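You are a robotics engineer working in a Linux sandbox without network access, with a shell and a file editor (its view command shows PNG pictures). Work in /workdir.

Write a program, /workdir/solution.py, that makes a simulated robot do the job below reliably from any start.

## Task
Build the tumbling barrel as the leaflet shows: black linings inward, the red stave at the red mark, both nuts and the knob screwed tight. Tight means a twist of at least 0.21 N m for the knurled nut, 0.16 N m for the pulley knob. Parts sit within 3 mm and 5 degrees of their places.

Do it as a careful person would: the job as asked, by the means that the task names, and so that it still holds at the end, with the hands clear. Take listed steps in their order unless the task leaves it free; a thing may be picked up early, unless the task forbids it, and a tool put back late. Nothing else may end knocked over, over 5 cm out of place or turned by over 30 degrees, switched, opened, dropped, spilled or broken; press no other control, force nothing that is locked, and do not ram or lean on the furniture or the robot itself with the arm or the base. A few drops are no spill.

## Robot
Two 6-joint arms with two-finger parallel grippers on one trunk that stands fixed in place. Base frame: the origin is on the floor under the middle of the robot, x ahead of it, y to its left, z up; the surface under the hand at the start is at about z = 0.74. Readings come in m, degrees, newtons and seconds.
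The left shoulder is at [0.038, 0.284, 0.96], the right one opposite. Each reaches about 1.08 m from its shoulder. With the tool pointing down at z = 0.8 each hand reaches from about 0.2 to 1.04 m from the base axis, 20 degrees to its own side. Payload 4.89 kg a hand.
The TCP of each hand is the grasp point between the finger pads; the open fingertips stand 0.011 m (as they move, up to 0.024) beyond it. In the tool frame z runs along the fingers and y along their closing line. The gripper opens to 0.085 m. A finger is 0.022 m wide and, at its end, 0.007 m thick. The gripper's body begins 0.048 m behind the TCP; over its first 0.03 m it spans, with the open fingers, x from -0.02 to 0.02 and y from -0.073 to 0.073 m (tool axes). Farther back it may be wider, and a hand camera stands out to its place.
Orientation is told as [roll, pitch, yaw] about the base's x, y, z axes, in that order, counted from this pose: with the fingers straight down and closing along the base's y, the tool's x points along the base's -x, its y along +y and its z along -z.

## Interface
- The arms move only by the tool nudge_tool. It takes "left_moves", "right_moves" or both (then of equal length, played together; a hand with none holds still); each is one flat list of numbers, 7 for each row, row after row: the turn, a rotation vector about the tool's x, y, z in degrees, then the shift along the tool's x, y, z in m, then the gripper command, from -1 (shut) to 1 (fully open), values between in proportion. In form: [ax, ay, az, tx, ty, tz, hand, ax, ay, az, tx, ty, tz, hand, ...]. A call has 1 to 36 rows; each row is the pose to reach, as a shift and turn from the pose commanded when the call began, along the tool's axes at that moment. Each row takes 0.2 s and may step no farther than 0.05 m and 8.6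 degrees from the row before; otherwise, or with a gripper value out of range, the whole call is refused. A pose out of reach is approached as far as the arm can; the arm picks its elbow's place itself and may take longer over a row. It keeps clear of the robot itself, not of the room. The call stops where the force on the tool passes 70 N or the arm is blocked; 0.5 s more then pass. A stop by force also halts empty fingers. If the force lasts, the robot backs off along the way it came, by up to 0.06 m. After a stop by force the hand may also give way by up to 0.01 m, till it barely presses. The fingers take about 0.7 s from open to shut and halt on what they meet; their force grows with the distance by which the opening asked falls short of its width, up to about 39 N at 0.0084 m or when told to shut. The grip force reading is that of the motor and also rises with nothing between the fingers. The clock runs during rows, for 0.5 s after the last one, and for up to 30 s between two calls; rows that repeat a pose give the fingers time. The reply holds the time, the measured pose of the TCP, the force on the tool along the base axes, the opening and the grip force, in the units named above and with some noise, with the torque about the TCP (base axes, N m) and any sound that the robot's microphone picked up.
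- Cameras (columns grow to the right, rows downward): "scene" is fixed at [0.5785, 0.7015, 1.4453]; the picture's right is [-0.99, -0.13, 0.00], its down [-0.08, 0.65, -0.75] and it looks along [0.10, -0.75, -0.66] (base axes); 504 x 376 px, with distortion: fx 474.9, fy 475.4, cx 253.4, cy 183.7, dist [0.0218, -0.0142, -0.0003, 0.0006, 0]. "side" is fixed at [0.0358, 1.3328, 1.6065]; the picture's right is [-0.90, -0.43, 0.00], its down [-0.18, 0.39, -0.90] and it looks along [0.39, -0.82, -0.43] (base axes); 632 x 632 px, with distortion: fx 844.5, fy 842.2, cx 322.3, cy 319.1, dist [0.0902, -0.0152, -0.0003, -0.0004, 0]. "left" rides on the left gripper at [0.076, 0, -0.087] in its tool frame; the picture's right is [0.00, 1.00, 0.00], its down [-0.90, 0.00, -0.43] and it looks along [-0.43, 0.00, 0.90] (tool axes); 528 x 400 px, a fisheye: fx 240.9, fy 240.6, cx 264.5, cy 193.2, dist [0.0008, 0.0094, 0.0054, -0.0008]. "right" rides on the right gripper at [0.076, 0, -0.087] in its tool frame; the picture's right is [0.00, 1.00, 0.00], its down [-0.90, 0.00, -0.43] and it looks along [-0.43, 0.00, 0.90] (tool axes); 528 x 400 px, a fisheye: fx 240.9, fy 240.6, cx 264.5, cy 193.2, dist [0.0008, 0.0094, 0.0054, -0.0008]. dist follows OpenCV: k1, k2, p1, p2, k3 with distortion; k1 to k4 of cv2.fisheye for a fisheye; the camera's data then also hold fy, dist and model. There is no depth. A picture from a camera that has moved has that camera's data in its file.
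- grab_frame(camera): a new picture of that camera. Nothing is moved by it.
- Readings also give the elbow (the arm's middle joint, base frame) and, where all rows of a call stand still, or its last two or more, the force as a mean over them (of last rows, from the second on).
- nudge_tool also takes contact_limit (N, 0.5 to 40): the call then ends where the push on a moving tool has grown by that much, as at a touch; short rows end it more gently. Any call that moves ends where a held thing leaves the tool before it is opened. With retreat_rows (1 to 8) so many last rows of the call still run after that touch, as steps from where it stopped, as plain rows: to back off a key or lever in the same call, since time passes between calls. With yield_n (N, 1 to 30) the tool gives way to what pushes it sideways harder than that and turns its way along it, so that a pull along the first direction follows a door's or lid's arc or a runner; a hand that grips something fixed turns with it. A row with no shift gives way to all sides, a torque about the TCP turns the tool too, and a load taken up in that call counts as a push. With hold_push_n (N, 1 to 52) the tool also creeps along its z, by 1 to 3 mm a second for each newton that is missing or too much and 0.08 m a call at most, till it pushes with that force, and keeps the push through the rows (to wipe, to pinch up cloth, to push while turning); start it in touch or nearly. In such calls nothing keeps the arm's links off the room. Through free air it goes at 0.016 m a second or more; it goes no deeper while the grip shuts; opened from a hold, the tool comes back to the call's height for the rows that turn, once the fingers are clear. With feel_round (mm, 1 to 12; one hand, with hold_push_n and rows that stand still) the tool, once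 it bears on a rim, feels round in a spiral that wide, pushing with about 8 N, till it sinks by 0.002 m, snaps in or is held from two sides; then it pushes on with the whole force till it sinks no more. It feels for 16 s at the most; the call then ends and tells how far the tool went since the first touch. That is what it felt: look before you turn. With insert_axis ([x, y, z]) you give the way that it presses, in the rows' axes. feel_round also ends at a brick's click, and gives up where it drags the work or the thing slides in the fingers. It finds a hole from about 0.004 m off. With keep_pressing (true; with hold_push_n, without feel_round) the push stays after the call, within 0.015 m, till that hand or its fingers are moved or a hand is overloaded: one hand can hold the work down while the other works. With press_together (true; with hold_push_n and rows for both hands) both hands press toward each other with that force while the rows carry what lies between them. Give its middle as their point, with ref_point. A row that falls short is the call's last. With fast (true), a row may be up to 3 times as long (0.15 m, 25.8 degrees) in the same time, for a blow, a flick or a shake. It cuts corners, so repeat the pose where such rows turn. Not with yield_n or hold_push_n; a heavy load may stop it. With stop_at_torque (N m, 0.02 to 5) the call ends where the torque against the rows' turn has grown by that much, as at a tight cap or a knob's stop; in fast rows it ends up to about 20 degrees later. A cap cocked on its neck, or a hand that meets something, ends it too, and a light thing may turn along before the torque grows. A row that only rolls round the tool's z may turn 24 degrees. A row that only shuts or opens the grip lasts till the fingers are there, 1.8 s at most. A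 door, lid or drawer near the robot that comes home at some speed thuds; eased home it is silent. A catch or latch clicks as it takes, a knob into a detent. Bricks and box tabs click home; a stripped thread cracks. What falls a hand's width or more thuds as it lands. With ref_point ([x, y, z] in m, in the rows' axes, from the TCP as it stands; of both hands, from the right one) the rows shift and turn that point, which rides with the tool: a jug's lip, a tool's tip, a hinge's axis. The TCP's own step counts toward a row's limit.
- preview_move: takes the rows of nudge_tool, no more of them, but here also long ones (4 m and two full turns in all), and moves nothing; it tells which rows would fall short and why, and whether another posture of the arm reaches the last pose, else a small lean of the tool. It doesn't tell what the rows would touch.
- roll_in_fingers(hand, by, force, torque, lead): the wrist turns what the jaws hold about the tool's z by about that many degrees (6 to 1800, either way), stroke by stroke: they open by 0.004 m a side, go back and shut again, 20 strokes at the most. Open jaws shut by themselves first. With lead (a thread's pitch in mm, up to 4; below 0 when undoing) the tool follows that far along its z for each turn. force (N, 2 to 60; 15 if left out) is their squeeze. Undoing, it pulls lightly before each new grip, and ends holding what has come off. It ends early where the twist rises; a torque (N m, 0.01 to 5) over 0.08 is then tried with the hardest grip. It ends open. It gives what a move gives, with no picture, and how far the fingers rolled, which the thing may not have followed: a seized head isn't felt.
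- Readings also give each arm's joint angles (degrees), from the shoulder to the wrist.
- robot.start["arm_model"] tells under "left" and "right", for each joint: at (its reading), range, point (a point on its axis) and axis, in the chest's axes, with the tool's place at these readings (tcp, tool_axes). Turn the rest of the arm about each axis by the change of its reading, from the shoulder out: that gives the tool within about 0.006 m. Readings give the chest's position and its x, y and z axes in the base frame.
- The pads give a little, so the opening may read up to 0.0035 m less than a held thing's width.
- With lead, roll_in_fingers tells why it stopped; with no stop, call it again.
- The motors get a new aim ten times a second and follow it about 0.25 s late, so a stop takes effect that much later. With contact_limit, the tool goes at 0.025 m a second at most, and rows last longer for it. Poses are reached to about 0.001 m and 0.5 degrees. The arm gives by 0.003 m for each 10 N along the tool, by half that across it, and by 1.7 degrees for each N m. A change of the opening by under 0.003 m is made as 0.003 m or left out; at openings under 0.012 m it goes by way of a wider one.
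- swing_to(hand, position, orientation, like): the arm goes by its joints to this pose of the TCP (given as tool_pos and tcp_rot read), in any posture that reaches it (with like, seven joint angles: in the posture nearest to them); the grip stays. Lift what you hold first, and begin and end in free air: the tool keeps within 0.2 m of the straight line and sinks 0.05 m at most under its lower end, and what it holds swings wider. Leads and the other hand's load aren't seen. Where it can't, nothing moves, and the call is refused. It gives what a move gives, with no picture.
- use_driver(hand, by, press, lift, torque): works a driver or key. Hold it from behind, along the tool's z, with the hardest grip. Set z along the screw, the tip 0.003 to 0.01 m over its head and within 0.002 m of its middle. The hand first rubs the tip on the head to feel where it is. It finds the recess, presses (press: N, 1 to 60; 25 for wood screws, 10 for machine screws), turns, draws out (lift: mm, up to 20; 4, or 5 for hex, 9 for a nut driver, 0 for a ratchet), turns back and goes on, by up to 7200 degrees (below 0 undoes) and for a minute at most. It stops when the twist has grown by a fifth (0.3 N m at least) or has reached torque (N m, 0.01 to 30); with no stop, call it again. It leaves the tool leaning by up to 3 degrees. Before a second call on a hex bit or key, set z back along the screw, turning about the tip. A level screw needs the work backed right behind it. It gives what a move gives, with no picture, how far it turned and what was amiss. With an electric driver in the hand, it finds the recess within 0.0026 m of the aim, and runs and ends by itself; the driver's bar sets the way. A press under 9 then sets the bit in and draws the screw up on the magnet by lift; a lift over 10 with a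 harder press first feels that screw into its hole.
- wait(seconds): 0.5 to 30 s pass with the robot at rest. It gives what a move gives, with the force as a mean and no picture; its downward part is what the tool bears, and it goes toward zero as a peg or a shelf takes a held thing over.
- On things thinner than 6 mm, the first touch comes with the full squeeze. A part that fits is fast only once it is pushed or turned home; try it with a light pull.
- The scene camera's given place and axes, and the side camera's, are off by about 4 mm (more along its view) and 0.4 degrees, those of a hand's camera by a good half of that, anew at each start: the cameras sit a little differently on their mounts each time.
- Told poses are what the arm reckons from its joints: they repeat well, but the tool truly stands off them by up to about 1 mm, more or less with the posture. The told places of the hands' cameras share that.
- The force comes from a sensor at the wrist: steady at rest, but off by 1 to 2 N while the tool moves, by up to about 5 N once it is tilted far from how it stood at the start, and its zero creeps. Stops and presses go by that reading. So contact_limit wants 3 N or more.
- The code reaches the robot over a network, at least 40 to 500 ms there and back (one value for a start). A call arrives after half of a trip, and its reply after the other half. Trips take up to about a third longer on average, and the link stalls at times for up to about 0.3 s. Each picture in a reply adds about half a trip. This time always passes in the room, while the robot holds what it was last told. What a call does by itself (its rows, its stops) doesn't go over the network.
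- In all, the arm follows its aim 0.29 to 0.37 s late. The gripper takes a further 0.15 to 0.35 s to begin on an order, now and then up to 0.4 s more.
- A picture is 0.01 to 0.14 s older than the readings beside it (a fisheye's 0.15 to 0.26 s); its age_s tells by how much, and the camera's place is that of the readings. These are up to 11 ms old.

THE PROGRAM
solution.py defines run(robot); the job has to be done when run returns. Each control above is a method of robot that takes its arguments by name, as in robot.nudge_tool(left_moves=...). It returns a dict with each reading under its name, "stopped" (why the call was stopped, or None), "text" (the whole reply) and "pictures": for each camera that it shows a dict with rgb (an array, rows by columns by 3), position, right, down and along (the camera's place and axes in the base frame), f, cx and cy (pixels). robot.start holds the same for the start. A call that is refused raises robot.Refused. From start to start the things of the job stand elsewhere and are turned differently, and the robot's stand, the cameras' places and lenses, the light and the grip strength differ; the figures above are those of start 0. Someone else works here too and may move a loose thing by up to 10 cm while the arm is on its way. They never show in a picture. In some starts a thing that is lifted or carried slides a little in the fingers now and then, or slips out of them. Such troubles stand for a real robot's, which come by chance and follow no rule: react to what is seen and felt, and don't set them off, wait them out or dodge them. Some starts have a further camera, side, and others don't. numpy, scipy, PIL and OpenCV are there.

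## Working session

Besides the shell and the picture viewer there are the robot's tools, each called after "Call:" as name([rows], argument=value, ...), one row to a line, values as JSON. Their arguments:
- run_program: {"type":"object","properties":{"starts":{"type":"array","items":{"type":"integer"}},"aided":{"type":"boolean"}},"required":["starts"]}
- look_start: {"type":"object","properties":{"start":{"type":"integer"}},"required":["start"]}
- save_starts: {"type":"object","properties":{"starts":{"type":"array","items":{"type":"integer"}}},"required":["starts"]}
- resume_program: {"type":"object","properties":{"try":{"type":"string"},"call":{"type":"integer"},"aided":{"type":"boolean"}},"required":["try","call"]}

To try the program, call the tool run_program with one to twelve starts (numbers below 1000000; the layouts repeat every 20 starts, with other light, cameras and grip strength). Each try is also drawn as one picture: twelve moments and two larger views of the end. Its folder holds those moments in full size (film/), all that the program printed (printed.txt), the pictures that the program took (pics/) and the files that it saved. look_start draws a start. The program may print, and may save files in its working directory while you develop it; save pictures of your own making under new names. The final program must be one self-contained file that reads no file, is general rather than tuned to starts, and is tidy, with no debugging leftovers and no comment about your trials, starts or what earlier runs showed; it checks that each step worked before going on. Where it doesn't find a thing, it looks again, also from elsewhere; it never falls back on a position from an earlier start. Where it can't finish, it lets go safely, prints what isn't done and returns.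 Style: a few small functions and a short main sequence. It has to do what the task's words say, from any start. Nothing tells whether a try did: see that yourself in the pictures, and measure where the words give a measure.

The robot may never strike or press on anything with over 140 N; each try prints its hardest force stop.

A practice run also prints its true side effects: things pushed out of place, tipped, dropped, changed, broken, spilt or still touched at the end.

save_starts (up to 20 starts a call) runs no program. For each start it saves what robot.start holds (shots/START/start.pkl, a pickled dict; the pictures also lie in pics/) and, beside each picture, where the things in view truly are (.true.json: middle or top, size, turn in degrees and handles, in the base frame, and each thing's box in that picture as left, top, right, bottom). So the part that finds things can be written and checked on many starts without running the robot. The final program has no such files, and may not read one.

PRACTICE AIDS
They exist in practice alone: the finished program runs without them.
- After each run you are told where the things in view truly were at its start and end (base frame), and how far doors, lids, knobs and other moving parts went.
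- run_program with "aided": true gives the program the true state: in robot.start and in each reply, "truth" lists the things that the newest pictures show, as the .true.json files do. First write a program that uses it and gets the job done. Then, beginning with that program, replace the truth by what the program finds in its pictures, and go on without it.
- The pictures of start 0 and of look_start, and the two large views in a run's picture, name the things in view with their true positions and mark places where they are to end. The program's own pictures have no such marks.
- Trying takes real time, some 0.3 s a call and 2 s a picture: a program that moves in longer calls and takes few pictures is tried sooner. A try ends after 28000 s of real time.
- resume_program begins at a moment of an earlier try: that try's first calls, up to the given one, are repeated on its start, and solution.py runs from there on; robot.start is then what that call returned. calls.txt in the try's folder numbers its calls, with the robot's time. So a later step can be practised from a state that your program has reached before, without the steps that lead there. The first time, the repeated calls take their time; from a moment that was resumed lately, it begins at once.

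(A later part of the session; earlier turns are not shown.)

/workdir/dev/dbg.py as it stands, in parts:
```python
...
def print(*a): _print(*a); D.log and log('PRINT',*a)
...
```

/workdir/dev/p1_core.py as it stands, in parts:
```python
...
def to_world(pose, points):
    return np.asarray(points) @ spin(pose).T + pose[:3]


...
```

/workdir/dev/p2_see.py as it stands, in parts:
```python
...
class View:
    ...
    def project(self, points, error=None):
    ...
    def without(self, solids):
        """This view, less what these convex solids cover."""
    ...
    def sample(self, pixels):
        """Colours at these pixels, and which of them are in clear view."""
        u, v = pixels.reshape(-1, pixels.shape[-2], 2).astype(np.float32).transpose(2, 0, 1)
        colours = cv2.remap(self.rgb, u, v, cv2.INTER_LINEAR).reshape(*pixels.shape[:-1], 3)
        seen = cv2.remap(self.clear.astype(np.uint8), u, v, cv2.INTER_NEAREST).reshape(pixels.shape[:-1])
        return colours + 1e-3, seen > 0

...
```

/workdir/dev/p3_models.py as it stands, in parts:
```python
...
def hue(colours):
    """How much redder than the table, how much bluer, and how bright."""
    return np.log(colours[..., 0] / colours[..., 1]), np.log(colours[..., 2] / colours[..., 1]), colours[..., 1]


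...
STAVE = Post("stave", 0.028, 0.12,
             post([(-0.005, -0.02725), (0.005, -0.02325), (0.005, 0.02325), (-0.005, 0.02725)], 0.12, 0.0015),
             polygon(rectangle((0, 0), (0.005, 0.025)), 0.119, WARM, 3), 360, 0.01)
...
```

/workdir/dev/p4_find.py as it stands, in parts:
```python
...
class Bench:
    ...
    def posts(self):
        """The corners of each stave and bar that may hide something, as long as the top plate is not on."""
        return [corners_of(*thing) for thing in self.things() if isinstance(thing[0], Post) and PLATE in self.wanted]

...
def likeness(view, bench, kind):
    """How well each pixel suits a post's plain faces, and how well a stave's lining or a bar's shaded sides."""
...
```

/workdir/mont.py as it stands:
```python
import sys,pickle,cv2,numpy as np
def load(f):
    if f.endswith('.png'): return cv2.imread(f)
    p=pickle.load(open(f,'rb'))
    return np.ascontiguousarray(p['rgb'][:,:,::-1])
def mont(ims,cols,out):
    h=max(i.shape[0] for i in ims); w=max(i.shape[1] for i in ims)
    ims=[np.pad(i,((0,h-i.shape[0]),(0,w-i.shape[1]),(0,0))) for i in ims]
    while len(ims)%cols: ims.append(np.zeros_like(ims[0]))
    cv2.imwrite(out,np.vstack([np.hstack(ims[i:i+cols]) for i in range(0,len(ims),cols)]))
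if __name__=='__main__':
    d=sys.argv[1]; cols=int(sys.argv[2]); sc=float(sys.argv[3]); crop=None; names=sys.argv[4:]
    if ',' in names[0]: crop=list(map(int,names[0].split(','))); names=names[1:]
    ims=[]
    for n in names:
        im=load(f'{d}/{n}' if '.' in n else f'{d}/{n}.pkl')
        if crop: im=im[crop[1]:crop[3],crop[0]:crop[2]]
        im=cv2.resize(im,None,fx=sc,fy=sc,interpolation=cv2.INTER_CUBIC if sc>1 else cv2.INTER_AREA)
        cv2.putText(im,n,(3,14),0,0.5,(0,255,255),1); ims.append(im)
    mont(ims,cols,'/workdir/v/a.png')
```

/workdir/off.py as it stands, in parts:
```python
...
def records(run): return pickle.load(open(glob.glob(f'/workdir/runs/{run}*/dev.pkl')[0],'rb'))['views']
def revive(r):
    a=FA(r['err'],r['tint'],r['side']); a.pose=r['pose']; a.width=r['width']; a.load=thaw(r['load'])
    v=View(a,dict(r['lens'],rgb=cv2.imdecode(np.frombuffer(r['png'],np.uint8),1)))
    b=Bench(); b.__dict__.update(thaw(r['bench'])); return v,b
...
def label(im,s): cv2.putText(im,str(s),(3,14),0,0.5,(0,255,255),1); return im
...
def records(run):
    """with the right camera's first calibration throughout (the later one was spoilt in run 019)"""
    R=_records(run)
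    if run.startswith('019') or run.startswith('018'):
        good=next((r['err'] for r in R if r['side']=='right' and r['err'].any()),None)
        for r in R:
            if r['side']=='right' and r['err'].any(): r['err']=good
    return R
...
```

```bash
cd /workdir && cat dev/p6_steps.py; cat dev/dbg.py; cat dev/e13.py
```

```text
# ---------------------------------------------------------------- the steps

def bring_foot_near(left, right, bench):
    """Slides the foot to where both hands can work over it, if it stands too far away."""
    def reach(places):
        return np.maximum(apart(places, left.base), apart(places, right.base))

    measure_barrel(right, bench, calibrate=True)
    while reach(bench.foot) > 0.795:
        steps = np.arange(-0.2, 0.2, 0.005)
        goals = bench.foot[:3] + np.stack(np.meshgrid(steps, steps, [0.0]), -1).reshape(-1, 3)
        goals = goals[(reach(goals) < 0.785) & (goals[:, 0] > bench.front + 0.105)]
        ways = np.linspace(bench.foot[:3], goals, 6)[1:]
        large = [block for block in bench.blocks(bench.foot) if block.radius > 0.09 or any(block.half)]
        room = np.min([gap_to(block, ways) for block in large], (0, 1)) - 0.1
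        crowd = sum(apart(ways, pose).min(0) < 0.15 for part, pose in bench.loose if part is not PLATE)
        best = np.argmax(10 * np.minimum(room, 0.03) - apart(goals, bench.foot) - 0.03 * crowd)
        in_the_way = [item for item in bench.loose if item[0] is not PLATE and apart(ways[:, best], item[1]).min() < 0.15]
        for part, pose in in_the_way:
            pick_up(right, bench, part, pose)
            set_aside(right, bench, [Block(pose_at(place, TABLE), 0.1, 0.1) for place in ways[:, best]])
        if in_the_way:
            measure_barrel(right, bench)
        slide_foot(right, bench, goals[best])
        measure_barrel(right, bench, calibrate=True)


def slide_foot(arm, bench, goal):
    """Slides the foot over the table, with one finger in its groove and one on its rim."""
    grips = [compose(bench.foot, pose_at(0.085 * heading(angle), 0.0465, angle + side))
             for angle in (-112.5, -67.5, 67.5, 112.5) for side in (-90, 90)]
    shift = pose_at(goal[:2] - bench.foot[:2], 0)
    ahead = [grip for grip in grips if (grip - bench.foot) @ shift > 0]
    grip, room = best_of(arm, bench, ahead, 0.037, bench.foot)
    arm.opening = 0.037
    arm.travel(grip + 0.03 * UP)
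    if barrel_has_moved(bench, look(arm)) or arm.feel(grip, step=0.004, limit=8) or abs(arm.grip(0) - 0.0305) > 0.003:
        raise Trouble("the fingers missed the foot's rim")
    arm.go(grip + shift, step=0.01)
    bench.foot = bench.foot + shift
    let_go(arm, 0.0065)


def set_post(arm, bench, kind, seat):
    """Moves a bar or stave from the holder to its seat. A stave comes in from outside, between its neighbours."""
    (draw_post if bench.stray is None else retake_post)(arm, bench, seat)
    # The way in leans away from the nearer rod.
    way_in = bench.foot[5] + seat[5] + 180 + 11 * np.sign(seat[0] * seat[1])
    outside = pose_at((0.045 if kind is STAVE else 0.02) * heading(way_in), 0)
    over = (FOOT_TOP - GROOVE_FLOOR + 0.008) * UP
    goal = compose(tool_for(arm, bench, seat), arm.load[1])
    if barrel_has_moved(bench, carry_post(arm, bench, goal + over + outside)):
        raise Trouble("the barrel is no longer where it was")
    target = tool_at(arm, goal)
    if arm.feel(target + over + outside, target + over, step=0.005):
        raise Trouble(f"something is in the way of the {kind.name}")
    arm.settle()
    press_home(arm, target, 0.008)
    bench.built.append((kind, seat))
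    bench.stray = None
    let_go(arm, 0.01)


def put_on(arm, bench, part, seat):
    """Fetches a part and lowers it over the rods or the shaft. A nut or knob is run down most of its thread."""
    mouth = SHAFT_TOP if part is PULLEY or part is KNOB else ROD_TOP
    thread = 6 * PITCH * (part is NUT or part is KNOB)
    if part is PLATE:
        measure_barrel(arm, bench)
    fetch(arm, bench, part)
    target = line_up(arm, bench, seat, 1.0, 150 * (thread > 0))
    arm.go(target + (mouth + 0.006 - seat[2]) * UP)
    arm.settle()
    press_home(arm, target + thread * UP)
    arm.load = None
    bench.wanted.remove(part)
    bench.built.append((part, seat))
    if thread:
        run_down(arm, part)
    let_go(arm)


def screw_home(arm, bench, part, seat, twist, beyond):
    """Takes hold of a nut or knob on its thread and tightens it."""
    for _ in range(2):
        grasp = grasp_at(part, compose(bench.foot, seat), 0, 0)
        grasp[5] = arm.swing(grasp) + 155
        arm.opening = part.width + 0.014
        arm.travel(arm.within_reach(grasp + 0.08 * UP), 0.99)
        if not barrel_has_moved(bench, look(arm)):
            break
        measure_barrel(arm, bench)
    arm.go(grasp + 0.03 * UP)
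    arm.settle()
    if arm.feel(grasp, step=0.005, limit=8) or abs(arm.grip(0) - part.width) > 0.003:
        raise Trouble(f"the fingers missed the {part.name}")
    tighten(arm, part, twist, beyond)
    let_go(arm)


def turn_to_posts(left, right, bench):
    park(right)
    left.opening = 0.085
    measure_barrel(left, bench, calibrate=True)
    measure_rack(left, bench)
    read_staves(left, bench)


def plan(left, right, bench):
    """The job as a list of steps: what each is called, the arm that does it, the seat that it fills and the call."""
    def fit_part(part, seat):
        return f"the {part.name}", right, seat, lambda: put_on(right, bench, part, seat)

    def fit_post(kind, seat):
        return f"a {kind.name}", left, seat, lambda: set_post(left, bench, kind, seat)

    def turn_tight(part, seat, twist, beyond=0):
        return f"tightening the {part.name}", right, None, lambda: screw_home(right, bench, part, seat, twist, beyond)

    rods = (-ROD_SPAN, ROD_SPAN)
    nuts, knob = [pose_at((x, 0), NUT_SEAT) for x in rods], pose_at((0, 0), KNOB_SEAT)
    return [
        ("finding the parts", right, None, lambda: survey(left, right, bench)),
        ("bringing the foot within reach", right, None, lambda: bring_foot_near(left, right, bench)),
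        ("finding the staves", left, None, lambda: turn_to_posts(left, right, bench)),
        *[fit_post(BAR, pose_at((x, 0), GROOVE_FLOOR, 90)) for x in (-SOCKET_SPAN, SOCKET_SPAN)],
        *[fit_post(STAVE, pose_at(STAVE_RING * heading(a), GROOVE_FLOOR, a + 180)) for a in MARK + 45 * np.arange(8)],
        ("clearing the left hand", left, None, lambda: park(left)),
        fit_part(PLATE, pose_at((0, 0), PLATE_SEAT)),
        *[fit_part(SPACER, pose_at((x, 0), SPACER_SEAT)) for x in rods],
        *[fit_part(NUT, seat) for seat in nuts],
        # By turns, since a nut that is tight on one side alone tips the top plate.
        *[turn_tight(NUT, seat, 0.11) for seat in nuts],
        *[turn_tight(NUT, seat, 0.245, 60) for seat in nuts + nuts[:1]],
        fit_part(PULLEY, pose_at((0, 0), PULLEY_SEAT)),
        fit_part(KNOB, knob),
        *[turn_tight(KNOB, knob, 0.2, 30)] * 2,
        ("clearing the right hand", right, None, lambda: park(right))]


def get_clear(arm, bench):
    """Lifts the hand clear after a step that went wrong, and puts aside anything that it still holds."""
    load, arm.load = arm.load, None
    arm.play([arm.aim] * 3)
    if load is not None:
        bench.last_held = compose(arm.pose, load[1])
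        arm.load = load if abs(arm.width - load[0].width) < 0.004 else None
    if arm.load is None and arm.opening < arm.width + 0.003 and arm.width > 0.003:
        arm.grip(arm.width + 0.012)
    arm.go(arm.within_reach(arm.aim + 0.03 * UP), step=0.01)
    arm.go(arm.within_reach(arm.aim + (1.05 - arm.aim[2]) * UP))
    if arm.load is not None:
        set_aside(arm, bench)


def recover(arm, bench):
    """Gets the hand clear and looks at things anew."""
    get_clear(arm, bench)
    arm.opening = 0.085
    measure_barrel(arm, bench)
    if arm.side == "right":
        look_over(arm, bench)
    elif bench.stock:
        measure_rack(arm, bench)


def carry_out(step, bench):
    """Does a step, trying again where it goes wrong. Returns whether it is done."""
    name, arm, seat, action = step
    for bench.attempt in range(7):
        try:
            if bench.attempt and bench.foot is not None:
                recover(arm, bench)
            if not bench.has(seat):
                action()
            return True
        except (Trouble, arm.robot.Refused) as trouble:
            print(f"Trouble with {name}: {trouble}.")
    return False


def give_up(arm, bench):
    """Puts down what the hand holds and takes it out of the way."""
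    for action in (lambda: get_clear(arm, bench), lambda: park(arm)):
        try:
            action()
        except (Trouble, arm.robot.Refused) as trouble:
            print(f"Trouble with clearing the hand: {trouble}.")


def run(robot):
    left, right, bench = Arm(robot, "left"), Arm(robot, "right"), Bench()
    steps = plan(left, right, bench)
    for index, step in enumerate(steps):
        if not carry_out(step, bench):
            give_up(step[1], bench)
            print(f"Not done: {', '.join(name for name, *_ in steps[index:])}.")
            return
    print("The barrel is built.")


# ---- development only
import pickle, time, sys, io, traceback
np.set_printoptions(suppress=True,precision=4,linewidth=170)
KINDS={k.name:k for k in (FOOT,PLATE,RACK,SPACER,NUT,PULLEY,KNOB,STAVE,BAR)}
class D: log=None; views=[]; calls=0; t=0; truth=None; bench=None; step=''; states={}; arms=None
def mm(p): return '[%.1f %.1f %.1f|%.1f %.1f %.1f]'%(*(np.asarray(p[:3])*1000),*p[3:6])
def log(*a): D.log.write('%d %.0f '%(D.calls,D.t)+' '.join(map(str,a))+'\n'); D.log.flush()
def freeze(x):
    if isinstance(x,(Part,Post)): return ('KIND',x.name)
    if isinstance(x,(list,tuple)): return type(x)(freeze(y) for y in x)
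    if isinstance(x,dict): return {k:freeze(v) for k,v in x.items()}
    return x.copy() if isinstance(x,np.ndarray) else x
def thaw(x):
    if isinstance(x,tuple) and len(x)==2 and isinstance(x[0],str) and x[0]=='KIND': return KINDS[x[1]]
    if isinstance(x,(list,tuple)): return type(x)(thaw(y) for y in x)
    if isinstance(x,dict): return {k:thaw(v) for k,v in x.items()}
    return x
class Spy:
    def __init__(s,r): s.r=r; s.start=r.start; s.Refused=r.Refused
    def __getattr__(s,n):
        f=getattr(s.r,n)
        def g(**k):
            r=D.last=f(**k); D.calls+=1; D.t=r.get('t',D.t)
            if 'truth' in r and n=='grab_frame': T=r['truth']; D.truth=T['things'] if isinstance(T,dict) else T
            if r.get('stopped') and 'changed by as much' not in r['stopped'] and 'torque grew' not in r['stopped']: log('   STOP',r['stopped'][:200])
            snd={k:v for k,v in r.items() if 'sound' in k or 'hear' in k}
            for line in r.get('text','').split('\n'):
                if any(w in line for w in ('sound','hear','thud','click','crack')): log('   SOUND',line[:150])
            return r
        return g
_look=look
def look(arm):
    v=_look(arm); who=sys._getframe(1).f_code.co_name; b=D.bench
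    lens={k:x for k,x in v.lens.items() if k!='rgb'}
    D.views.append(dict(n=len(D.views),call=D.calls,t=D.t,who=who,step=D.step,side=arm.side,pose=arm.pose,width=arm.width,err=arm.camera_error,tint=arm.tint,lens=lens,
        png=cv2.imencode('.png',v.lens['rgb'])[1].tobytes(),load=freeze(arm.load),truth=D.truth,bench=freeze({k:x for k,x in b.__dict__.items() if k not in('ever_bare','to_tall')})))
    s=''
    if arm.load is not None and D.truth:
        kind,held=arm.load; h={'top plate':.072,'knob':.02}.get(kind.name,kind.height)
        c=to_world(compose(arm.pose,held),[0,0,h/2]); key={'pulley':'belt'}.get(kind.name,kind.name)
        T=[t for t in D.truth if key in t['name'] and 'holder' not in t['name']]
        if T:
            t=min(T,key=lambda t:np.linalg.norm(t['centre']-c)); s='held truth off %s tilt %s'%((((t['centre']-c)@spin(arm.pose))*1000).round(1),t['tilt'])
    log(' look',len(D.views)-1,who,mm(arm.pose),s); return v
_fit=fit
def fit(views,model,pose,*a,**k):
    p,m=_fit(views,model,pose,*a,**k); who=sys._getframe(1).f_code.co_name
    if who!='<genexpr>': log('  fit',who,'m%.2f'%m,'d',mm(p-pose),'' if not k.get('calibrate') else 'cam '+mm(views[0].arm.camera_error)+' at '+mm(p))
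    return p,m
_search=search
def search(views,model,pose,*a,**k):
    p,m=_search(views,model,pose,*a,**k); log('  search',sys._getframe(1).f_code.co_name,'m%.2f'%m,'d',mm(p-pose),'at',mm(p)); return p,m
_feel=Arm.feel
def feel(s,*a,**k):
    pose=a[-1]; r=_feel(s,*a,**k); log('  feel',sys._getframe(1).f_code.co_name,mm(s.pose-pose),'F',s.force,'w',s.width); return r
Arm.feel=feel
_play=Arm.play
def play(s,poses,**k):
    r=_play(s,poses,**k); who=sys._getframe(1).f_code.co_name
    if who=='roll_down': log('   turn yaw %.0f z %.1f T %.2f%s F'%(s.pose[5],s.pose[2]*1000,s.twist,'!' if r else ''),s.force,s.width)
    if who=='grip' and s.opening==0: log('  grip',s.width,'F',s.force,D.last[s.side+'_gripper_force'])
    return r
Arm.play=play
def traced(name):
    f=globals()[name]
    def g(*a,**k):
        try: r=f(*a,**k)
        except Trouble as e: log('  TROUBLE in',name,e); raise
        log('  '+name,'->',mm(r) if isinstance(r,np.ndarray) and len(r)==6 else r); return r
    globals()[name]=g
for _n in ('find_post','top_grasp','pick_fallen','set_aside','plan_grasp','free_spot','slide_foot','recover','read_staves'): traced(_n)
_read_loose=Bench.read_loose
def read_loose(s,v): _read_loose(s,v); log('  loose',*[k.name+str((p[:2]*1000).round()) for k,p in s.loose])
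Bench.read_loose=read_loose
_print=print
def print(*a): _print(*a); D.log and log('PRINT',*a)
_rs=read_staves
def read_staves(arm,b): _rs(arm,b); log('  staves',[(round(s[0]*1000),round(s[1]*1000),round(s[5])) for k,s in b.stock[2:]])
_carry=carry_out
def carry_out(step,bench):
    i=D.index=D.index+1
    if i<RESUME[1]: return True
    if i>STOP_AFTER: raise KeyboardInterrupt
    D.bench=bench; D.step='%d %s'%(i,step[0]); log('STEP',D.step)
    D.states[i]=freeze(dict(calls=D.calls,bench=bench.__dict__,arms=[{k:v for k,v in a.__dict__.items() if k!='robot'} for a in D.arms]))
    return _carry(step,bench)
_plan=plan
def plan(left,right,bench):
    D.arms=left,right; steps=_plan(left,right,bench)
    if RESUME[0]:
        st=thaw(pickle.load(open('/workdir/runs/%s/dev.pkl'%RESUME[0],'rb'))['states'][RESUME[1]]); D.calls=st['calls']
        bench.__dict__.update(st['bench'])
        for a,d in zip(D.arms,st['arms']): a.__dict__.update(d)
    return steps
_run=run
def run(robot):
    D.log=open('log.txt','w'); D.views=[]; D.states={}; D.calls=0; D.index=-1; D.truth=None
    try: _run(Spy(robot))
    except KeyboardInterrupt: print('dev stop')
    except Exception: print(traceback.format_exc()[-900:])
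    finally: pickle.dump(dict(views=D.views,states=D.states),open('dev.pkl','wb')); print('calls',D.calls,'t',D.t,'views',len(D.views))
_cp=carry_post
rng=np.random.default_rng()
def carry_post(arm,bench,goal):
    if D.index not in DROPS or bench.attempt: return _cp(arm,bench,goal)
    kind=arm.load[0]; start=compose(arm.aim,arm.load[1])
    P=route(arm,bench,start,goal); n=rng.integers(3,len(P))
    way=np.linspace(pose_at(start,goal[2]+.006,start[5]),goal+.006*UP,len(P)); way[:,:2]=P
    arm.go(*[tool_at(arm,p) for p in way[:n]])
    if rng.random()<PFALL: arm.go(compose(arm.aim,pose_at((0,0),0,0,(rng.choice([-9,9]),rng.uniform(-5,5)))))
    load,arm.load=arm.load,None; arm.grip(0.04); arm.load=load
    log('DROP',kind.name,mm(arm.pose)); raise Trouble('test drop')
_fp=find_post
def find_post(views,bench,kind,near):
    p=_fp(views,bench,kind,near); c=near[:3] if p is None else to_world(p,[0,0,kind.height/2])
    T=[t for t in D.truth or [] if kind.name in t['name'] and 'holder' not in t['name']]
    if T:
        t=min(T,key=lambda t:np.linalg.norm(t['centre']-c)); print(' ',D.index,'found' if p is not None else 'NOT FOUND',kind.name,np.round(t['centre'],3),'err',((c-t['centre'])*1000).round(1),'tilt',t['tilt'])
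    return p
```

```bash
cd /workdir && ls runs | tail -8; cat off.py; cat f36.py; cat lg.sh; cat runs/029_start11/printed.txt | head -60
```

```text
028_start15
028_start19
028_start3
028_start4
028_start7
028_start9
029_start11
029_start14
"""offline access to saved views"""
import pickle,glob,sys,os,numpy as np,cv2
from mont import mont
np.set_printoptions(suppress=True,precision=4,linewidth=170)
src=''.join(open(f).read() for f in sorted(glob.glob('/workdir/dev/p[0-9]_*.py')))
exec(compile(src,'sol','exec'),globals())
class FA:
    def __init__(s,err=None,tint=None,side='left'): s.camera_error=np.zeros(6) if err is None else np.array(err,float); s.tint=tint; s.side=side
def start_view(i,side,arm=None):
    s=pickle.load(open(f'/workdir/shots/{i}/start.pkl','rb')); a=arm or FA(side=side)
    a.pose=pose_at(s[side+'_tool_pos'],s[side+'_tool_pos'][2]); a.width=0.085
    return View(a,s['pictures'][side])
def load_view(f,arm=None):
    p=pickle.load(open(f if f.endswith('.pkl') else f+'.pkl','rb'))
    if 'pictures' in p:
        p=list(p['pictures'].values())[0]; C=np.stack([p['right'],p['down'],p['along']],1); R=C@CAMERA_AXES.T; p['tool']=(p['position']-R@CAMERA_PLACE,R)
    if arm is None: arm=FA(p['err'],p['tint'],p['side'])
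    arm.pose=p['pose'] if 'pose' in p else pose_of(p['tool'][0],p['tool'][1]@TOOL_DOWN)
    arm.width=p.get('width',p.get('reading',{}).get(arm.side+'_grip_width',0.085))
    return View(arm,p)
def overlay(v,model,pose,sc=4,pad=12,size=None,dots=True):
    im=np.ascontiguousarray(v.lens['rgb'][:,:,::-1]).copy(); im[~v.clear]=im[~v.clear]*0.8+(40,0,40)
    rows,px,ac,ct=find_edges(v,model,pose,1.5,v.arm.camera_error)
    uv=v.project(to_world(pose,model[:,:3]))
    lo=np.clip(uv.min(0)-pad,0,[520,390]).astype(int); hi=np.clip(uv.max(0)+pad,10,[528,400]).astype(int)
    if size: sc=size/max(hi-lo)
    im=cv2.resize(im[lo[1]:hi[1],lo[0]:hi[0]],None,fx=sc,fy=sc,interpolation=cv2.INTER_CUBIC)
    if dots:
      for r,q,a,c in zip(rows,px,ac,ct):
        ok=abs((uv[r]-q)@a)<0.7 and c>0.012
        cv2.circle(im,tuple(((uv[r]-lo+0.5)*sc*8).astype(int)),10,(0,255,0) if ok else (0,0,255),-1,cv2.LINE_AA,3)
    return im
def groups(views,parts,pose):
    """mean outward miss of each edge group in mm"""
    out=[]
    for m in parts:
        d=[];cs=[]
        for v in views:
            rows,px,ac,ct=find_edges(v,m,pose,2,v.arm.camera_error)
            P=to_world(pose,m[rows,:3]); n=np.cross(m[rows,3:6],[0,0,1])@spin(pose).T
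            k=np.sum((v.project(P+1e-3*n)-v.project(P))*ac,1)
            d+=list((np.sum((px-v.project(P))*ac,1)/k)[ct>0.012]); cs+=list(ct)
        out.append('%.2f±%.2f(c%.2f)'%(np.median(d),np.median(np.abs(d-np.median(d))),np.median(cs)) if d else '-')
    return ' '.join(out)
def back(v,px,z):
    r=least_squares(lambda p:v.project(np.array([p[0],p[1],z]))-px,v.camera()[0][:2]+0.01); return r.x
KINDS={k.name:k for k in (FOOT,PLATE,RACK,SPACER,NUT,PULLEY,KNOB,STAVE,BAR)}
def thaw(x):
    if isinstance(x,tuple) and len(x)==2 and isinstance(x[0],str) and x[0]=='KIND': return KINDS[x[1]]
    if isinstance(x,(list,tuple)): return type(x)(thaw(y) for y in x)
    if isinstance(x,dict): return {k:thaw(v) for k,v in x.items()}
    return x
def records(run): return pickle.load(open(glob.glob(f'/workdir/runs/{run}*/dev.pkl')[0],'rb'))['views']
def revive(r):
    a=FA(r['err'],r['tint'],r['side']); a.pose=r['pose']; a.width=r['width']; a.load=thaw(r['load'])
    v=View(a,dict(r['lens'],rgb=cv2.imdecode(np.frombuffer(r['png'],np.uint8),1)))
    b=Bench(); b.__dict__.update(thaw(r['bench'])); return v,b
def true_of(r,name,near):
    T=[t for t in r['truth'] or [] if name in t['name'] and 'holder' not in t['name']]
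    return min(T,key=lambda t:apart(t['centre'],near)) if T else None
def label(im,s): cv2.putText(im,str(s),(3,14),0,0.5,(0,255,255),1); return im
def mm(p): return '[%.1f %.1f %.1f|%.1f %.1f %.1f]'%(*(np.asarray(p[:3])*1000),*p[3:6])
_records=records
def records(run):
    """with the right camera's first calibration throughout (the later one was spoilt in run 019)"""
    R=_records(run)
    if run.startswith('019') or run.startswith('018'):
        good=next((r['err'] for r in R if r['side']=='right' and r['err'].any()),None)
        for r in R:
            if r['side']=='right' and r['err'].any(): r['err']=good
    return R
def truth_off(r,v):
    kind,held=v.arm.load
    hh={'top plate':.072,'knob':.02}.get(kind.name,kind.height)
    c=to_world(compose(v.pose,held),[0,0,hh/2]); t=true_of(r,{'pulley':'belt'}.get(kind.name,kind.name),c)
    off=((t['centre']-c)@spin(v.pose))*1000 if t else np.full(3,np.nan)
    if np.abs(off).max()>10: off[:]=np.nan
    return off
RUNS=sorted(os.path.basename(os.path.dirname(f)) for f in glob.glob('/workdir/runs/*/dev.pkl') if os.path.basename(os.path.dirname(f))>='018')
from off import *
import time
_fit=fit; FITS=[]
import off
def fit2(*a,**k):
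    r=_fit(*a,**k); FITS.append(r); return r
off.fit=fit2
def sets(runs):
    for run in runs:
        R=[r for r in records(run) if r['who']=='views_round']
        for i in range(0,len(R)-4,5): yield run,R[i:i+5]
def draw(v,kind,pose,size=300):
    im=np.ascontiguousarray(v.lens['rgb'][:,:,::-1]).copy(); uv=v.project(to_world(pose,kind.corners)); c=uv.mean(0); h=max(np.ptp(uv,axis=0).max()*.7,40)
    sc=size/2/h; M=np.array([[sc,0,size/2-sc*c[0]],[0,sc,size/2-sc*c[1]]]); im=cv2.warpAffine(im,M,(size,size),flags=cv2.INTER_CUBIC)
    for j,p in enumerate(uv): cv2.circle(im,tuple((p*sc+M[:,2]).astype(int)),2,(0,255,0) if kind.corners[j,0]<0 else (255,0,255),-1)
    return im
if __name__=='__main__':
    ims=[]
    for run,S in sets(sys.argv[1:]):
        V=[revive(r)[0] for r in S]; b=revive(S[0])[1]; kind,near=b.stray or (STAVE if '11' in run else BAR,np.mean([r['pose'] for r in S],0))
        t=time.time(); b.__dict__.update({k:v for k,v in pickle.load(open(f'runs/{run}/dev.pkl','rb'))['states'][3]['bench'].items() if k=='to_tall'}); FITS.clear(); find_post(V,b,kind,near); F=sorted(FITS,key=lambda f:-f[1]); pose,s=F[0]; c=to_world(pose,[0,0,kind.height/2])
        T=[x for r in S for x in r['truth'] or [] if kind.name in x['name'] and 'holder' not in x['name']]; T=min(T,key=lambda x:np.linalg.norm(x['centre']-c))
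        print(run,S[0]['n'],kind.name,'score %.2f'%s,'err',((c-T['centre'])*1000).round(1),'tilt %.1f'%np.linalg.norm(pose[3:5]),T['tilt'],'yaw %.0f'%pose[5],'%.0fs'%(time.time()-t),len(F),['%.2f@%d'%(m,1000*apart(to_world(p,[0,0,kind.height/2]),c)) for p,m in F[1:4]])
        ims+=[label(draw(V[j],kind,pose),run[4:]+' %d'%S[j]['n']) for j in (0,3)]
    mont(ims,6,'v/a.png')
#!/bin/bash
# lg.sh run first_step last_step
awk -v a=$2 -v b=$3 '/STEP/{s=$4} s>=a&&s<=b' /workdir/runs/$1/log.txt | grep -v "changed by as much" | sed 's/  */ /g;s/-0\.0\b/0/g;s/\b0\.0\b/0/g' | cut -c1-${4:-140}
Trouble with a lifter bar: test drop.
  3 found lifter bar [0.621 0.041 0.824] err [-1.   0.6  0.5] tilt 0
Trouble with a stave: test drop.
  5 found stave [0.556 0.138 0.757] err [-1.1  0.7 -1.2] tilt 86
  5 found stave [0.838 0.277 0.8  ] err [-0.7 -0.3  0. ] tilt 180
Trouble with a stave: test drop.
  6 found stave [ 0.548 -0.121  0.745] err [-1.9  1.5  4.8] tilt 90
Trouble with a stave: the fingers missed the stave.
Trouble with a stave: stopped in row 4 (left hand): the held thing left the tool; the commanded pose is now the measured one.
  6 found stave [ 0.533 -0.135  0.745] err [-1.2  1.   1.2] tilt 90
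  6 found stave [0.824 0.255 0.8  ] err [-0.5 -0.2  0. ] tilt 0
Trouble with a stave: test drop.
  8 NOT FOUND stave [0.554 0.174 0.767] err [64.2 16.3 18.3] tilt 90
  8 NOT FOUND stave [0.554 0.174 0.767] err [64.2 16.3 18.3] tilt 90
  8 NOT FOUND stave [0.554 0.174 0.767] err [ 14.2 -70.3  18.3] tilt 90
  8 NOT FOUND stave [0.682 0.273 0.806] err [ 36.2 -82.7 -20.7] tilt 0
  8 found stave [0.554 0.174 0.767] err [ 0.5 -0.5 -0.7] tilt 90
Trouble with a stave: the stave has slipped out of the fingers.
  8 found stave [0.568 0.14  0.757] err [7.2 0.4 0.6] tilt 93
Trouble with a stave: something is in the way to the stave.
  8 NOT FOUND stave [0.568 0.14  0.757] err [7.2 0.4 0.6] tilt 93
  8 NOT FOUND stave [0.568 0.14  0.757] err [7.2 0.4 0.6] tilt 93
  8 NOT FOUND stave [ 0.559 -0.011  0.812] err [-33.8  64.8 -54.4] tilt 180
  8 NOT FOUND stave [0.568 0.14  0.757] err [107.2   0.4   0.6] tilt 93
  8 found stave [0.568 0.14  0.757] err [7.1 0.7 0.3] tilt 93
Trouble with a stave: the stave has slipped out of the fingers.
  8 NOT FOUND stave [0.571 0.142 0.757] err [64.5  0.5 25.9] tilt 91
  8 NOT FOUND stave [0.571 0.142 0.757] err [64.5  0.5 25.9] tilt 91
  8 found stave [0.571 0.142 0.757] err [ 71.8 -64.3  11.4] tilt 91
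Trouble with a stave: the fingers missed the stave.
Trouble with a stave: stopped in row 3 (left hand): the held thing left the tool; the commanded pose is now the measured one.
  8 NOT FOUND stave [0.571 0.142 0.757] err [ 71.8 -64.3  11.4] tilt 91
  8 NOT FOUND stave [0.571 0.142 0.757] err [ 71.8 -64.3  11.4] tilt 91
  8 NOT FOUND stave [ 0.559 -0.011  0.812] err [ 33.8   2.1 -43.6] tilt 180
  8 found stave [0.571 0.142 0.757] err [ 73.6 -60.1  -2.9] tilt 91
Trouble with a stave: something is in the way to the stave.
Not done: a stave, a stave, a stave, a stave, a stave, clearing the left hand, the top plate, the spacer, the spacer, the nut, the nut, tightening the nut, tightening the nut, tightening the nut, tightening the nut, tightening the nut, the pulley, the knob, tightening the knob, tightening the knob, clearing the right hand.
calls 884 t 1682.5 views 194
```

```bash
cd /workdir && grep -n "" runs/029_start11/log.txt | grep -v "look \| fit " | sed -n '/STEP 6/,$p' | cut -c1-170 | head -120
```

```text
143:250 473 STEP 6 a stave
144:250 473   top_grasp -> [620.6 200.5 855.0|0.0 0.0 -97.8]
147:255 481   feel close_on [0.9 0.4 0.2|-0.2 0.2 -0.2] F [-0.1 -0.2  0.9] w 0.0256
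148:256 482   grip 0.01 F [-0.2 -0.1  1. ] 38.4
149:260 492 DROP stave [484.4 -20.2 893.1|-9.6 3.0 -43.3]
150:260 492 PRINT Trouble with a stave: test drop.
157:282 524   recover -> None
166:299 552   find_post -> [497.2 -85.0 745.6|49.5 70.3 -36.9]
167:299 552 PRINT   6 found stave [ 0.548 -0.121  0.745] err [-1.9  1.5  4.8] tilt 90
168:302 565   feel close_on [-0.2 0.3 0.3|-0.1 -0.0 0.2] F [ 0.3 -1.1  0.4] w 0.0712
169:303 567   grip 0.0 F [1.6 0.4 9.2] 28.7
170:303 567   TROUBLE in pick_fallen the fingers missed the stave
171:303 567 PRINT Trouble with a stave: the fingers missed the stave.
172:305 570    STOP stopped in row 4 (left hand): the held thing left the tool; the commanded pose is now the measured one
173:305 570   TROUBLE in recover stopped in row 4 (left hand): the held thing left the tool; the commanded pose is now the measured one
174:305 570 PRINT Trouble with a stave: stopped in row 4 (left hand): the held thing left the tool; the commanded pose is now the measured one.
181:324 599   recover -> None
189:343 629   find_post -> [487.9 -93.1 745.1|60.7 65.1 -43.3]
190:343 629 PRINT   6 found stave [ 0.533 -0.135  0.745] err [-1.2  1.   1.2] tilt 90
191:346 643   feel close_on [0.5 -0.0 0.4|0.0 0.1 0.0] F [-0.2 -0.1  0.5] w 0.0712
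192:347 645   grip 0.0553 F [-0.2  0.2  0.2] 38.3
193:348 648   pick_fallen -> None
194:348 648   free_spot -> [0.8235 0.2553 0.74  ]
195:351 660   feel set_aside [0.5 -0.5 5.0|0.2 0.1 0.1] F [1.3 1.3 1.3] w 0.0553
196:353 663   set_aside -> None
209:374 696   find_post -> [823.5 254.8 740.0|0.0 0.0 75.1]
210:374 696 PRINT   6 found stave [0.824 0.255 0.8  ] err [-0.5 -0.2  0. ] tilt 0
211:374 696   top_grasp -> [823.5 254.8 849.0|0.0 0.0 -14.9]
212:377 711   feel close_on [1.2 0.1 -0.6|-0.2 -0.1 -0.2] F [-0.3 -0.3  0.8] w 0.026
213:378 713   grip 0.01 F [-0.2 -0.1  0.6] 38.8
214:380 716   feel carry_post [0.6 -0.1 -0.9|-0.2 0.1 -0.2] F [-0.3 -1.  -0.3] w 0.01
216:385 728   feel carry_post [-0.5 0.3 0.7|-0.1 -0.1 -0.2] F [ 0.2  0.2 -0.2] w 0.01
218:388 740   feel carry_post [-0.5 0.0 1.0|-0.4 -0.1 -0.1] F [-0.1  0.7 -0.3] w 0.01
220:393 748   feel carry_post [-0.6 0.4 -0.5|0.1 -0.1 -0.1] F [0.3 0.1 0.1] w 0.01
222:396 751   feel carry_post [-1.4 0.7 -0.4|0.5 -0.2 -0.2] F [ 0.  -0.8  0. ] w 0.01
225:401 758   feel set_post [0.8 0.3 -0.1|-0.1 -0.2 -0.2] F [-0.7 -0.2  0.3] w 0.01
226:405 765   feel press_home [-0.1 0.1 4.0|-0.0 -0.1 -0.2] F [ 0.3 -0.7  2.1] w 0.01
227:407 767 STEP 7 a stave
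228:407 767   top_grasp -> [670.0 194.0 855.0|0.0 0.0 -97.8]
231:414 778   feel close_on [-0.3 0.7 0.4|-0.2 -0.2 0.0] F [ 0.7 -0.3  0.7] w 0.0256
232:415 780   grip 0.01 F [ 0.3 -0.4  0.9] 39.4
233:417 782   feel carry_post [-0.1 0.2 -0.2|-0.0 -0.2 0.0] F [-0.1  0.2 -0.2] w 0.01
235:420 787   feel carry_post [-0.0 0.4 0.2|-0.0 -0.2 -0.0] F [ 0.3 -0.2  0.2] w 0.01
237:423 798   feel carry_post [0.5 0.2 1.1|-0.2 -0.3 0.2] F [ 1.  -0.9 -0.4] w 0.01
240:428 804   feel set_post [0.2 0.2 -0.0|-0.2 -0.3 0.2] F [ 0.2 -0.4 -0.7] w 0.01
241:430 810   feel press_home [0.4 0.1 4.2|-0.2 -0.2 0.2] F [ 0.7 -0.1  1. ] w 0.01
242:432 812 STEP 8 a stave
243:432 812   top_grasp -> [570.9 207.6 855.0|0.0 0.0 -97.8]
246:437 822   feel close_on [0.4 0.4 -0.1|0.2 -0.0 0.0] F [ 0.2 -0.4  0.8] w 0.0256
247:438 823   grip 0.01 F [ 0.1 -0.2  1.2] 39.0
248:442 829 DROP stave [602.6 182.8 892.8|4.3 -8.3 -77.1]
249:442 829 PRINT Trouble with a stave: test drop.
256:458 854   recover -> None
269:477 883   find_post -> None
270:477 883 PRINT   8 NOT FOUND stave [0.554 0.174 0.767] err [64.2 16.3 18.3] tilt 90
281:497 921   find_post -> None
282:497 921 PRINT   8 NOT FOUND stave [0.554 0.174 0.767] err [64.2 16.3 18.3] tilt 90
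292:521 965   find_post -> None
293:521 965 PRINT   8 NOT FOUND stave [0.554 0.174 0.767] err [ 14.2 -70.3  18.3] tilt 90
300:543 1004   find_post -> None
301:543 1004 PRINT   8 NOT FOUND stave [0.682 0.273 0.806] err [ 36.2 -82.7 -20.7] tilt 0
313:563 1040   find_post -> [496.1 159.7 767.0|-20.9 88.2 -162.4]
314:563 1040 PRINT   8 found stave [0.554 0.174 0.767] err [ 0.5 -0.5 -0.7] tilt 90
315:567 1060   feel close_on [-0.5 0.3 0.2|0.2 -0.0 0.1] F [0.6 1.5 1.1] w 0.0712
316:568 1062   grip 0.0508 F [0.4 2.  5.3] 38.1
317:569 1063    STOP stopped in row 3 (left hand): the held thing left the tool; the commanded pose is now the measured one
318:569 1063   TROUBLE in pick_fallen the stave has slipped out of the fingers
319:569 1063 PRINT Trouble with a stave: the stave has slipped out of the fingers.
326:584 1088   recover -> None
339:599 1112   find_post -> [635.1 141.8 760.4|2.2 -92.7 -20.6]
340:599 1112 PRINT   8 found stave [0.568 0.14  0.757] err [7.2 0.4 0.6] tilt 93
341:603 1133   feel close_on [-2.9 -0.6 2.3|-0.0 0.1 -0.2] F [ 0.2  2.4 -0.8] w 0.0712
342:603 1133   TROUBLE in pick_fallen something is in the way to the stave
343:603 1133 PRINT Trouble with a stave: something is in the way to the stave.
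350:623 1163   recover -> None
365:640 1190   find_post -> None
366:640 1190 PRINT   8 NOT FOUND stave [0.568 0.14  0.757] err [7.2 0.4 0.6] tilt 93
376:660 1228   find_post -> None
377:660 1228 PRINT   8 NOT FOUND stave [0.568 0.14  0.757] err [7.2 0.4 0.6] tilt 93
388:680 1266   find_post -> None
389:680 1266 PRINT   8 NOT FOUND stave [ 0.559 -0.011  0.812] err [-33.8  64.8 -54.4] tilt 180
402:702 1305   find_post -> None
403:702 1305 PRINT   8 NOT FOUND stave [0.568 0.14  0.757] err [107.2   0.4   0.6] tilt 93
417:724 1345   find_post -> [515.2 139.4 755.0|-1.9 87.8 -156.3]
418:724 1345 PRINT   8 found stave [0.568 0.14  0.757] err [7.1 0.7 0.3] tilt 93
419:728 1366   feel close_on [-0.4 -0.5 1.0|-0.0 0.1 0.1] F [-2.3  2.7  0.9] w 0.0712
420:729 1368   grip 0.052 F [0.3 2.1 3.4] 38.5
421:730 1369    STOP stopped in row 3 (left hand): the held thing left the tool; the commanded pose is now the measured one
422:730 1369   TROUBLE in pick_fallen the stave has slipped out of the fingers
423:730 1369 PRINT Trouble with a stave: the stave has slipped out of the fingers.
430:745 1394   recover -> None
445:760 1419   find_post -> None
446:760 1419 PRINT   8 NOT FOUND stave [0.571 0.142 0.757] err [64.5  0.5 25.9] tilt 91
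461:776 1453   find_post -> None
462:776 1453 PRINT   8 NOT FOUND stave [0.571 0.142 0.757] err [64.5  0.5 25.9] tilt 91
472:792 1489   find_post -> [600.4 119.3 760.0|57.4 58.5 -38.3]
473:792 1489 PRINT   8 found stave [0.571 0.142 0.757] err [ 71.8 -64.3  11.4] tilt 91
474:795 1503   feel close_on [0.1 0.2 0.5|0.1 0.1 0.2] F [ 0.4 -0.7  2.3] w 0.0712
475:796 1504   grip 0.0 F [ 0.  -1.3  4.1] 29.0
476:796 1504   TROUBLE in pick_fallen the fingers missed the stave
477:796 1504 PRINT Trouble with a stave: the fingers missed the stave.
478:798 1507    STOP stopped in row 3 (left hand): the held thing left the tool; the commanded pose is now the measured one
479:798 1507   TROUBLE in recover stopped in row 3 (left hand): the held thing left the tool; the commanded pose is now the measured one
480:798 1507 PRINT Trouble with a stave: stopped in row 3 (left hand): the held thing left the tool; the commanded pose is now the measured one.
487:813 1532   recover -> None
502:828 1556   find_post -> None
503:828 1556 PRINT   8 NOT FOUND stave [0.571 0.142 0.757] err [ 71.8 -64.3  11.4] tilt 91
516:844 1590   find_post -> None
517:844 1590 PRINT   8 NOT FOUND stave [0.571 0.142 0.757] err [ 71.8 -64.3  11.4] tilt 91
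531:860 1626   find_post -> None
532:860 1626 PRINT   8 NOT FOUND stave [ 0.559 -0.011  0.812] err [ 33.8   2.1 -43.6] tilt 180
543:876 1659   find_post -> [686.5 39.6 761.9|-69.2 -68.7 138.4]
544:876 1659 PRINT   8 found stave [0.571 0.142 0.757] err [ 73.6 -60.1  -2.9] tilt 91
545:879 1672   feel close_on [2.8 -1.5 8.4|-0.1 0.2 -0.0] F [ 0.  -0.6  2.6] w 0.0712
546:879 1672   TROUBLE in pick_fallen something is in the way to the stave
547:879 1672 PRINT Trouble with a stave: something is in the way to the stave.
548:884 1682 PRINT Not done: a stave, a stave, a stave, a stave, a stave, clearing the left hand, the top plate, the spacer, the spacer, the nut, the nut, tightening the 
549:884 1682 PRINT calls 884 t 1682.5 views 194
```

```bash
cd /workdir && cat > f37.py <<'E'
from off import *
R=[r for r in records('029_start11') if r['who']=='views_round' and r['step'].startswith('8')]
print([r['n'] for r in R])
ims=[]
for r in R[:5]+R[25:28]:
    v,b=revive(r); ims.append(label(np.ascontiguousarray(v.lens['rgb'][:,:,::-1]).copy(),r['n']))
mont(ims,3,'v/a.png')
E
python3 f37.py
```

```text
[88, 89, 90, 91, 92, 93, 94, 95, 96, 97, 98, 99, 100, 101, 102, 103, 104, 105, 106, 107, 108, 109, 110, 111, 112, 117, 118, 119, 120, 121, 126, 127, 128, 129, 130, 131, 132, 133, 134, 135, 136, 137, 138, 139, 140, 141, 142, 143, 144, 145, 146, 147, 148, 149, 150, 155, 156, 157, 158, 159, 160, 161, 162, 163, 164, 165, 166, 167, 168, 169, 174, 175, 176, 177, 178, 179, 180, 181, 182, 183, 184, 185, 186, 187, 188, 189, 190, 191, 192, 193]
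```

View /workdir/v/a.png

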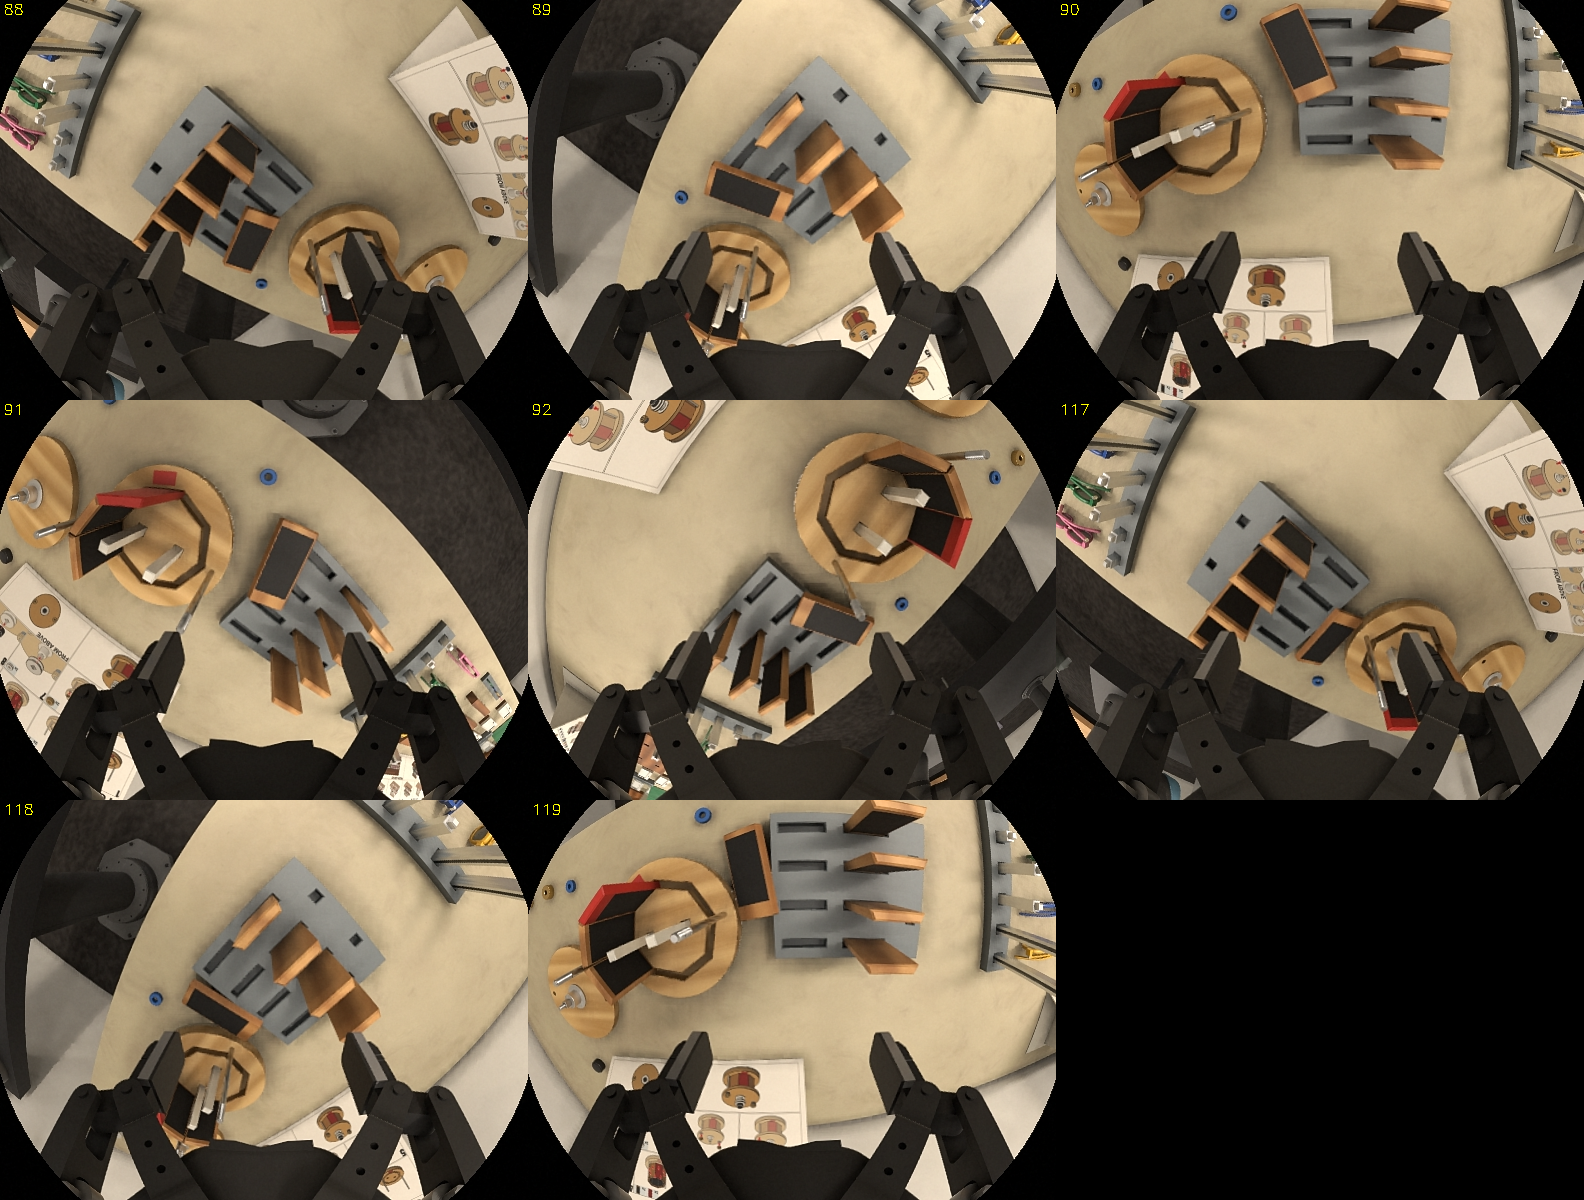

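```bash
cd /workdir && cat > f38.py <<'E'
from off import *
R=[r for r in records('029_start11') if r['who']=='views_round' and r['step'].startswith('8')]
ims=[]
for r in R[:5]:
    v,b=revive(r); L=likeness(v.without(b.posts()),b,STAVE)
    ims.append(label(np.uint8(np.dstack([L[...,0]*0,L[...,1],L[...,0]])*127+127).copy(),r['n']))
    pose=np.array([.4961,.1597,.767,-20.9,88.2,-162.4])
    for z in (0.003,0.006,0.01,0.015,0.02,0.06,0.1,0.105,0.11,0.114,0.117):
        c=v.sample(v.project(to_world(pose,[(0.005,y,z) for y in (-.01,0,.01)])))[0].mean(0); h=hue(c)
        print('%.2f/%.2f'%(h[0]-h[1],h[2]),end=' ')
    print()
mont(ims,3,'v/a.png')
E
python3 f38.py
```

```text
0.40/0.73 0.34/0.62 0.30/0.21 -0.16/0.23 -0.15/0.24 -0.16/0.24 0.38/0.61 0.55/0.69 0.54/0.70 0.53/0.71 0.47/0.65 
0.49/0.67 0.39/0.68 0.22/0.21 -0.18/0.23 -0.19/0.22 -0.18/0.24 0.32/0.45 0.51/0.72 0.50/0.73 0.50/0.75 0.39/0.76 
0.49/0.80 0.39/0.82 0.13/0.26 -0.19/0.30 -0.18/0.30 -0.19/0.30 0.26/0.62 0.44/0.80 0.44/0.81 0.43/0.82 0.38/0.80 
0.37/0.94 0.31/0.95 0.08/0.32 -0.20/0.36 -0.19/0.36 -0.20/0.35 0.32/0.42 0.44/0.91 0.45/0.90 0.45/0.91 0.34/0.92 
0.37/0.82 0.26/0.69 -0.02/0.30 -0.20/0.32 -0.19/0.33 -0.19/0.34 0.22/0.79 0.36/0.85 0.36/0.86 0.34/0.87 0.37/0.72 
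```

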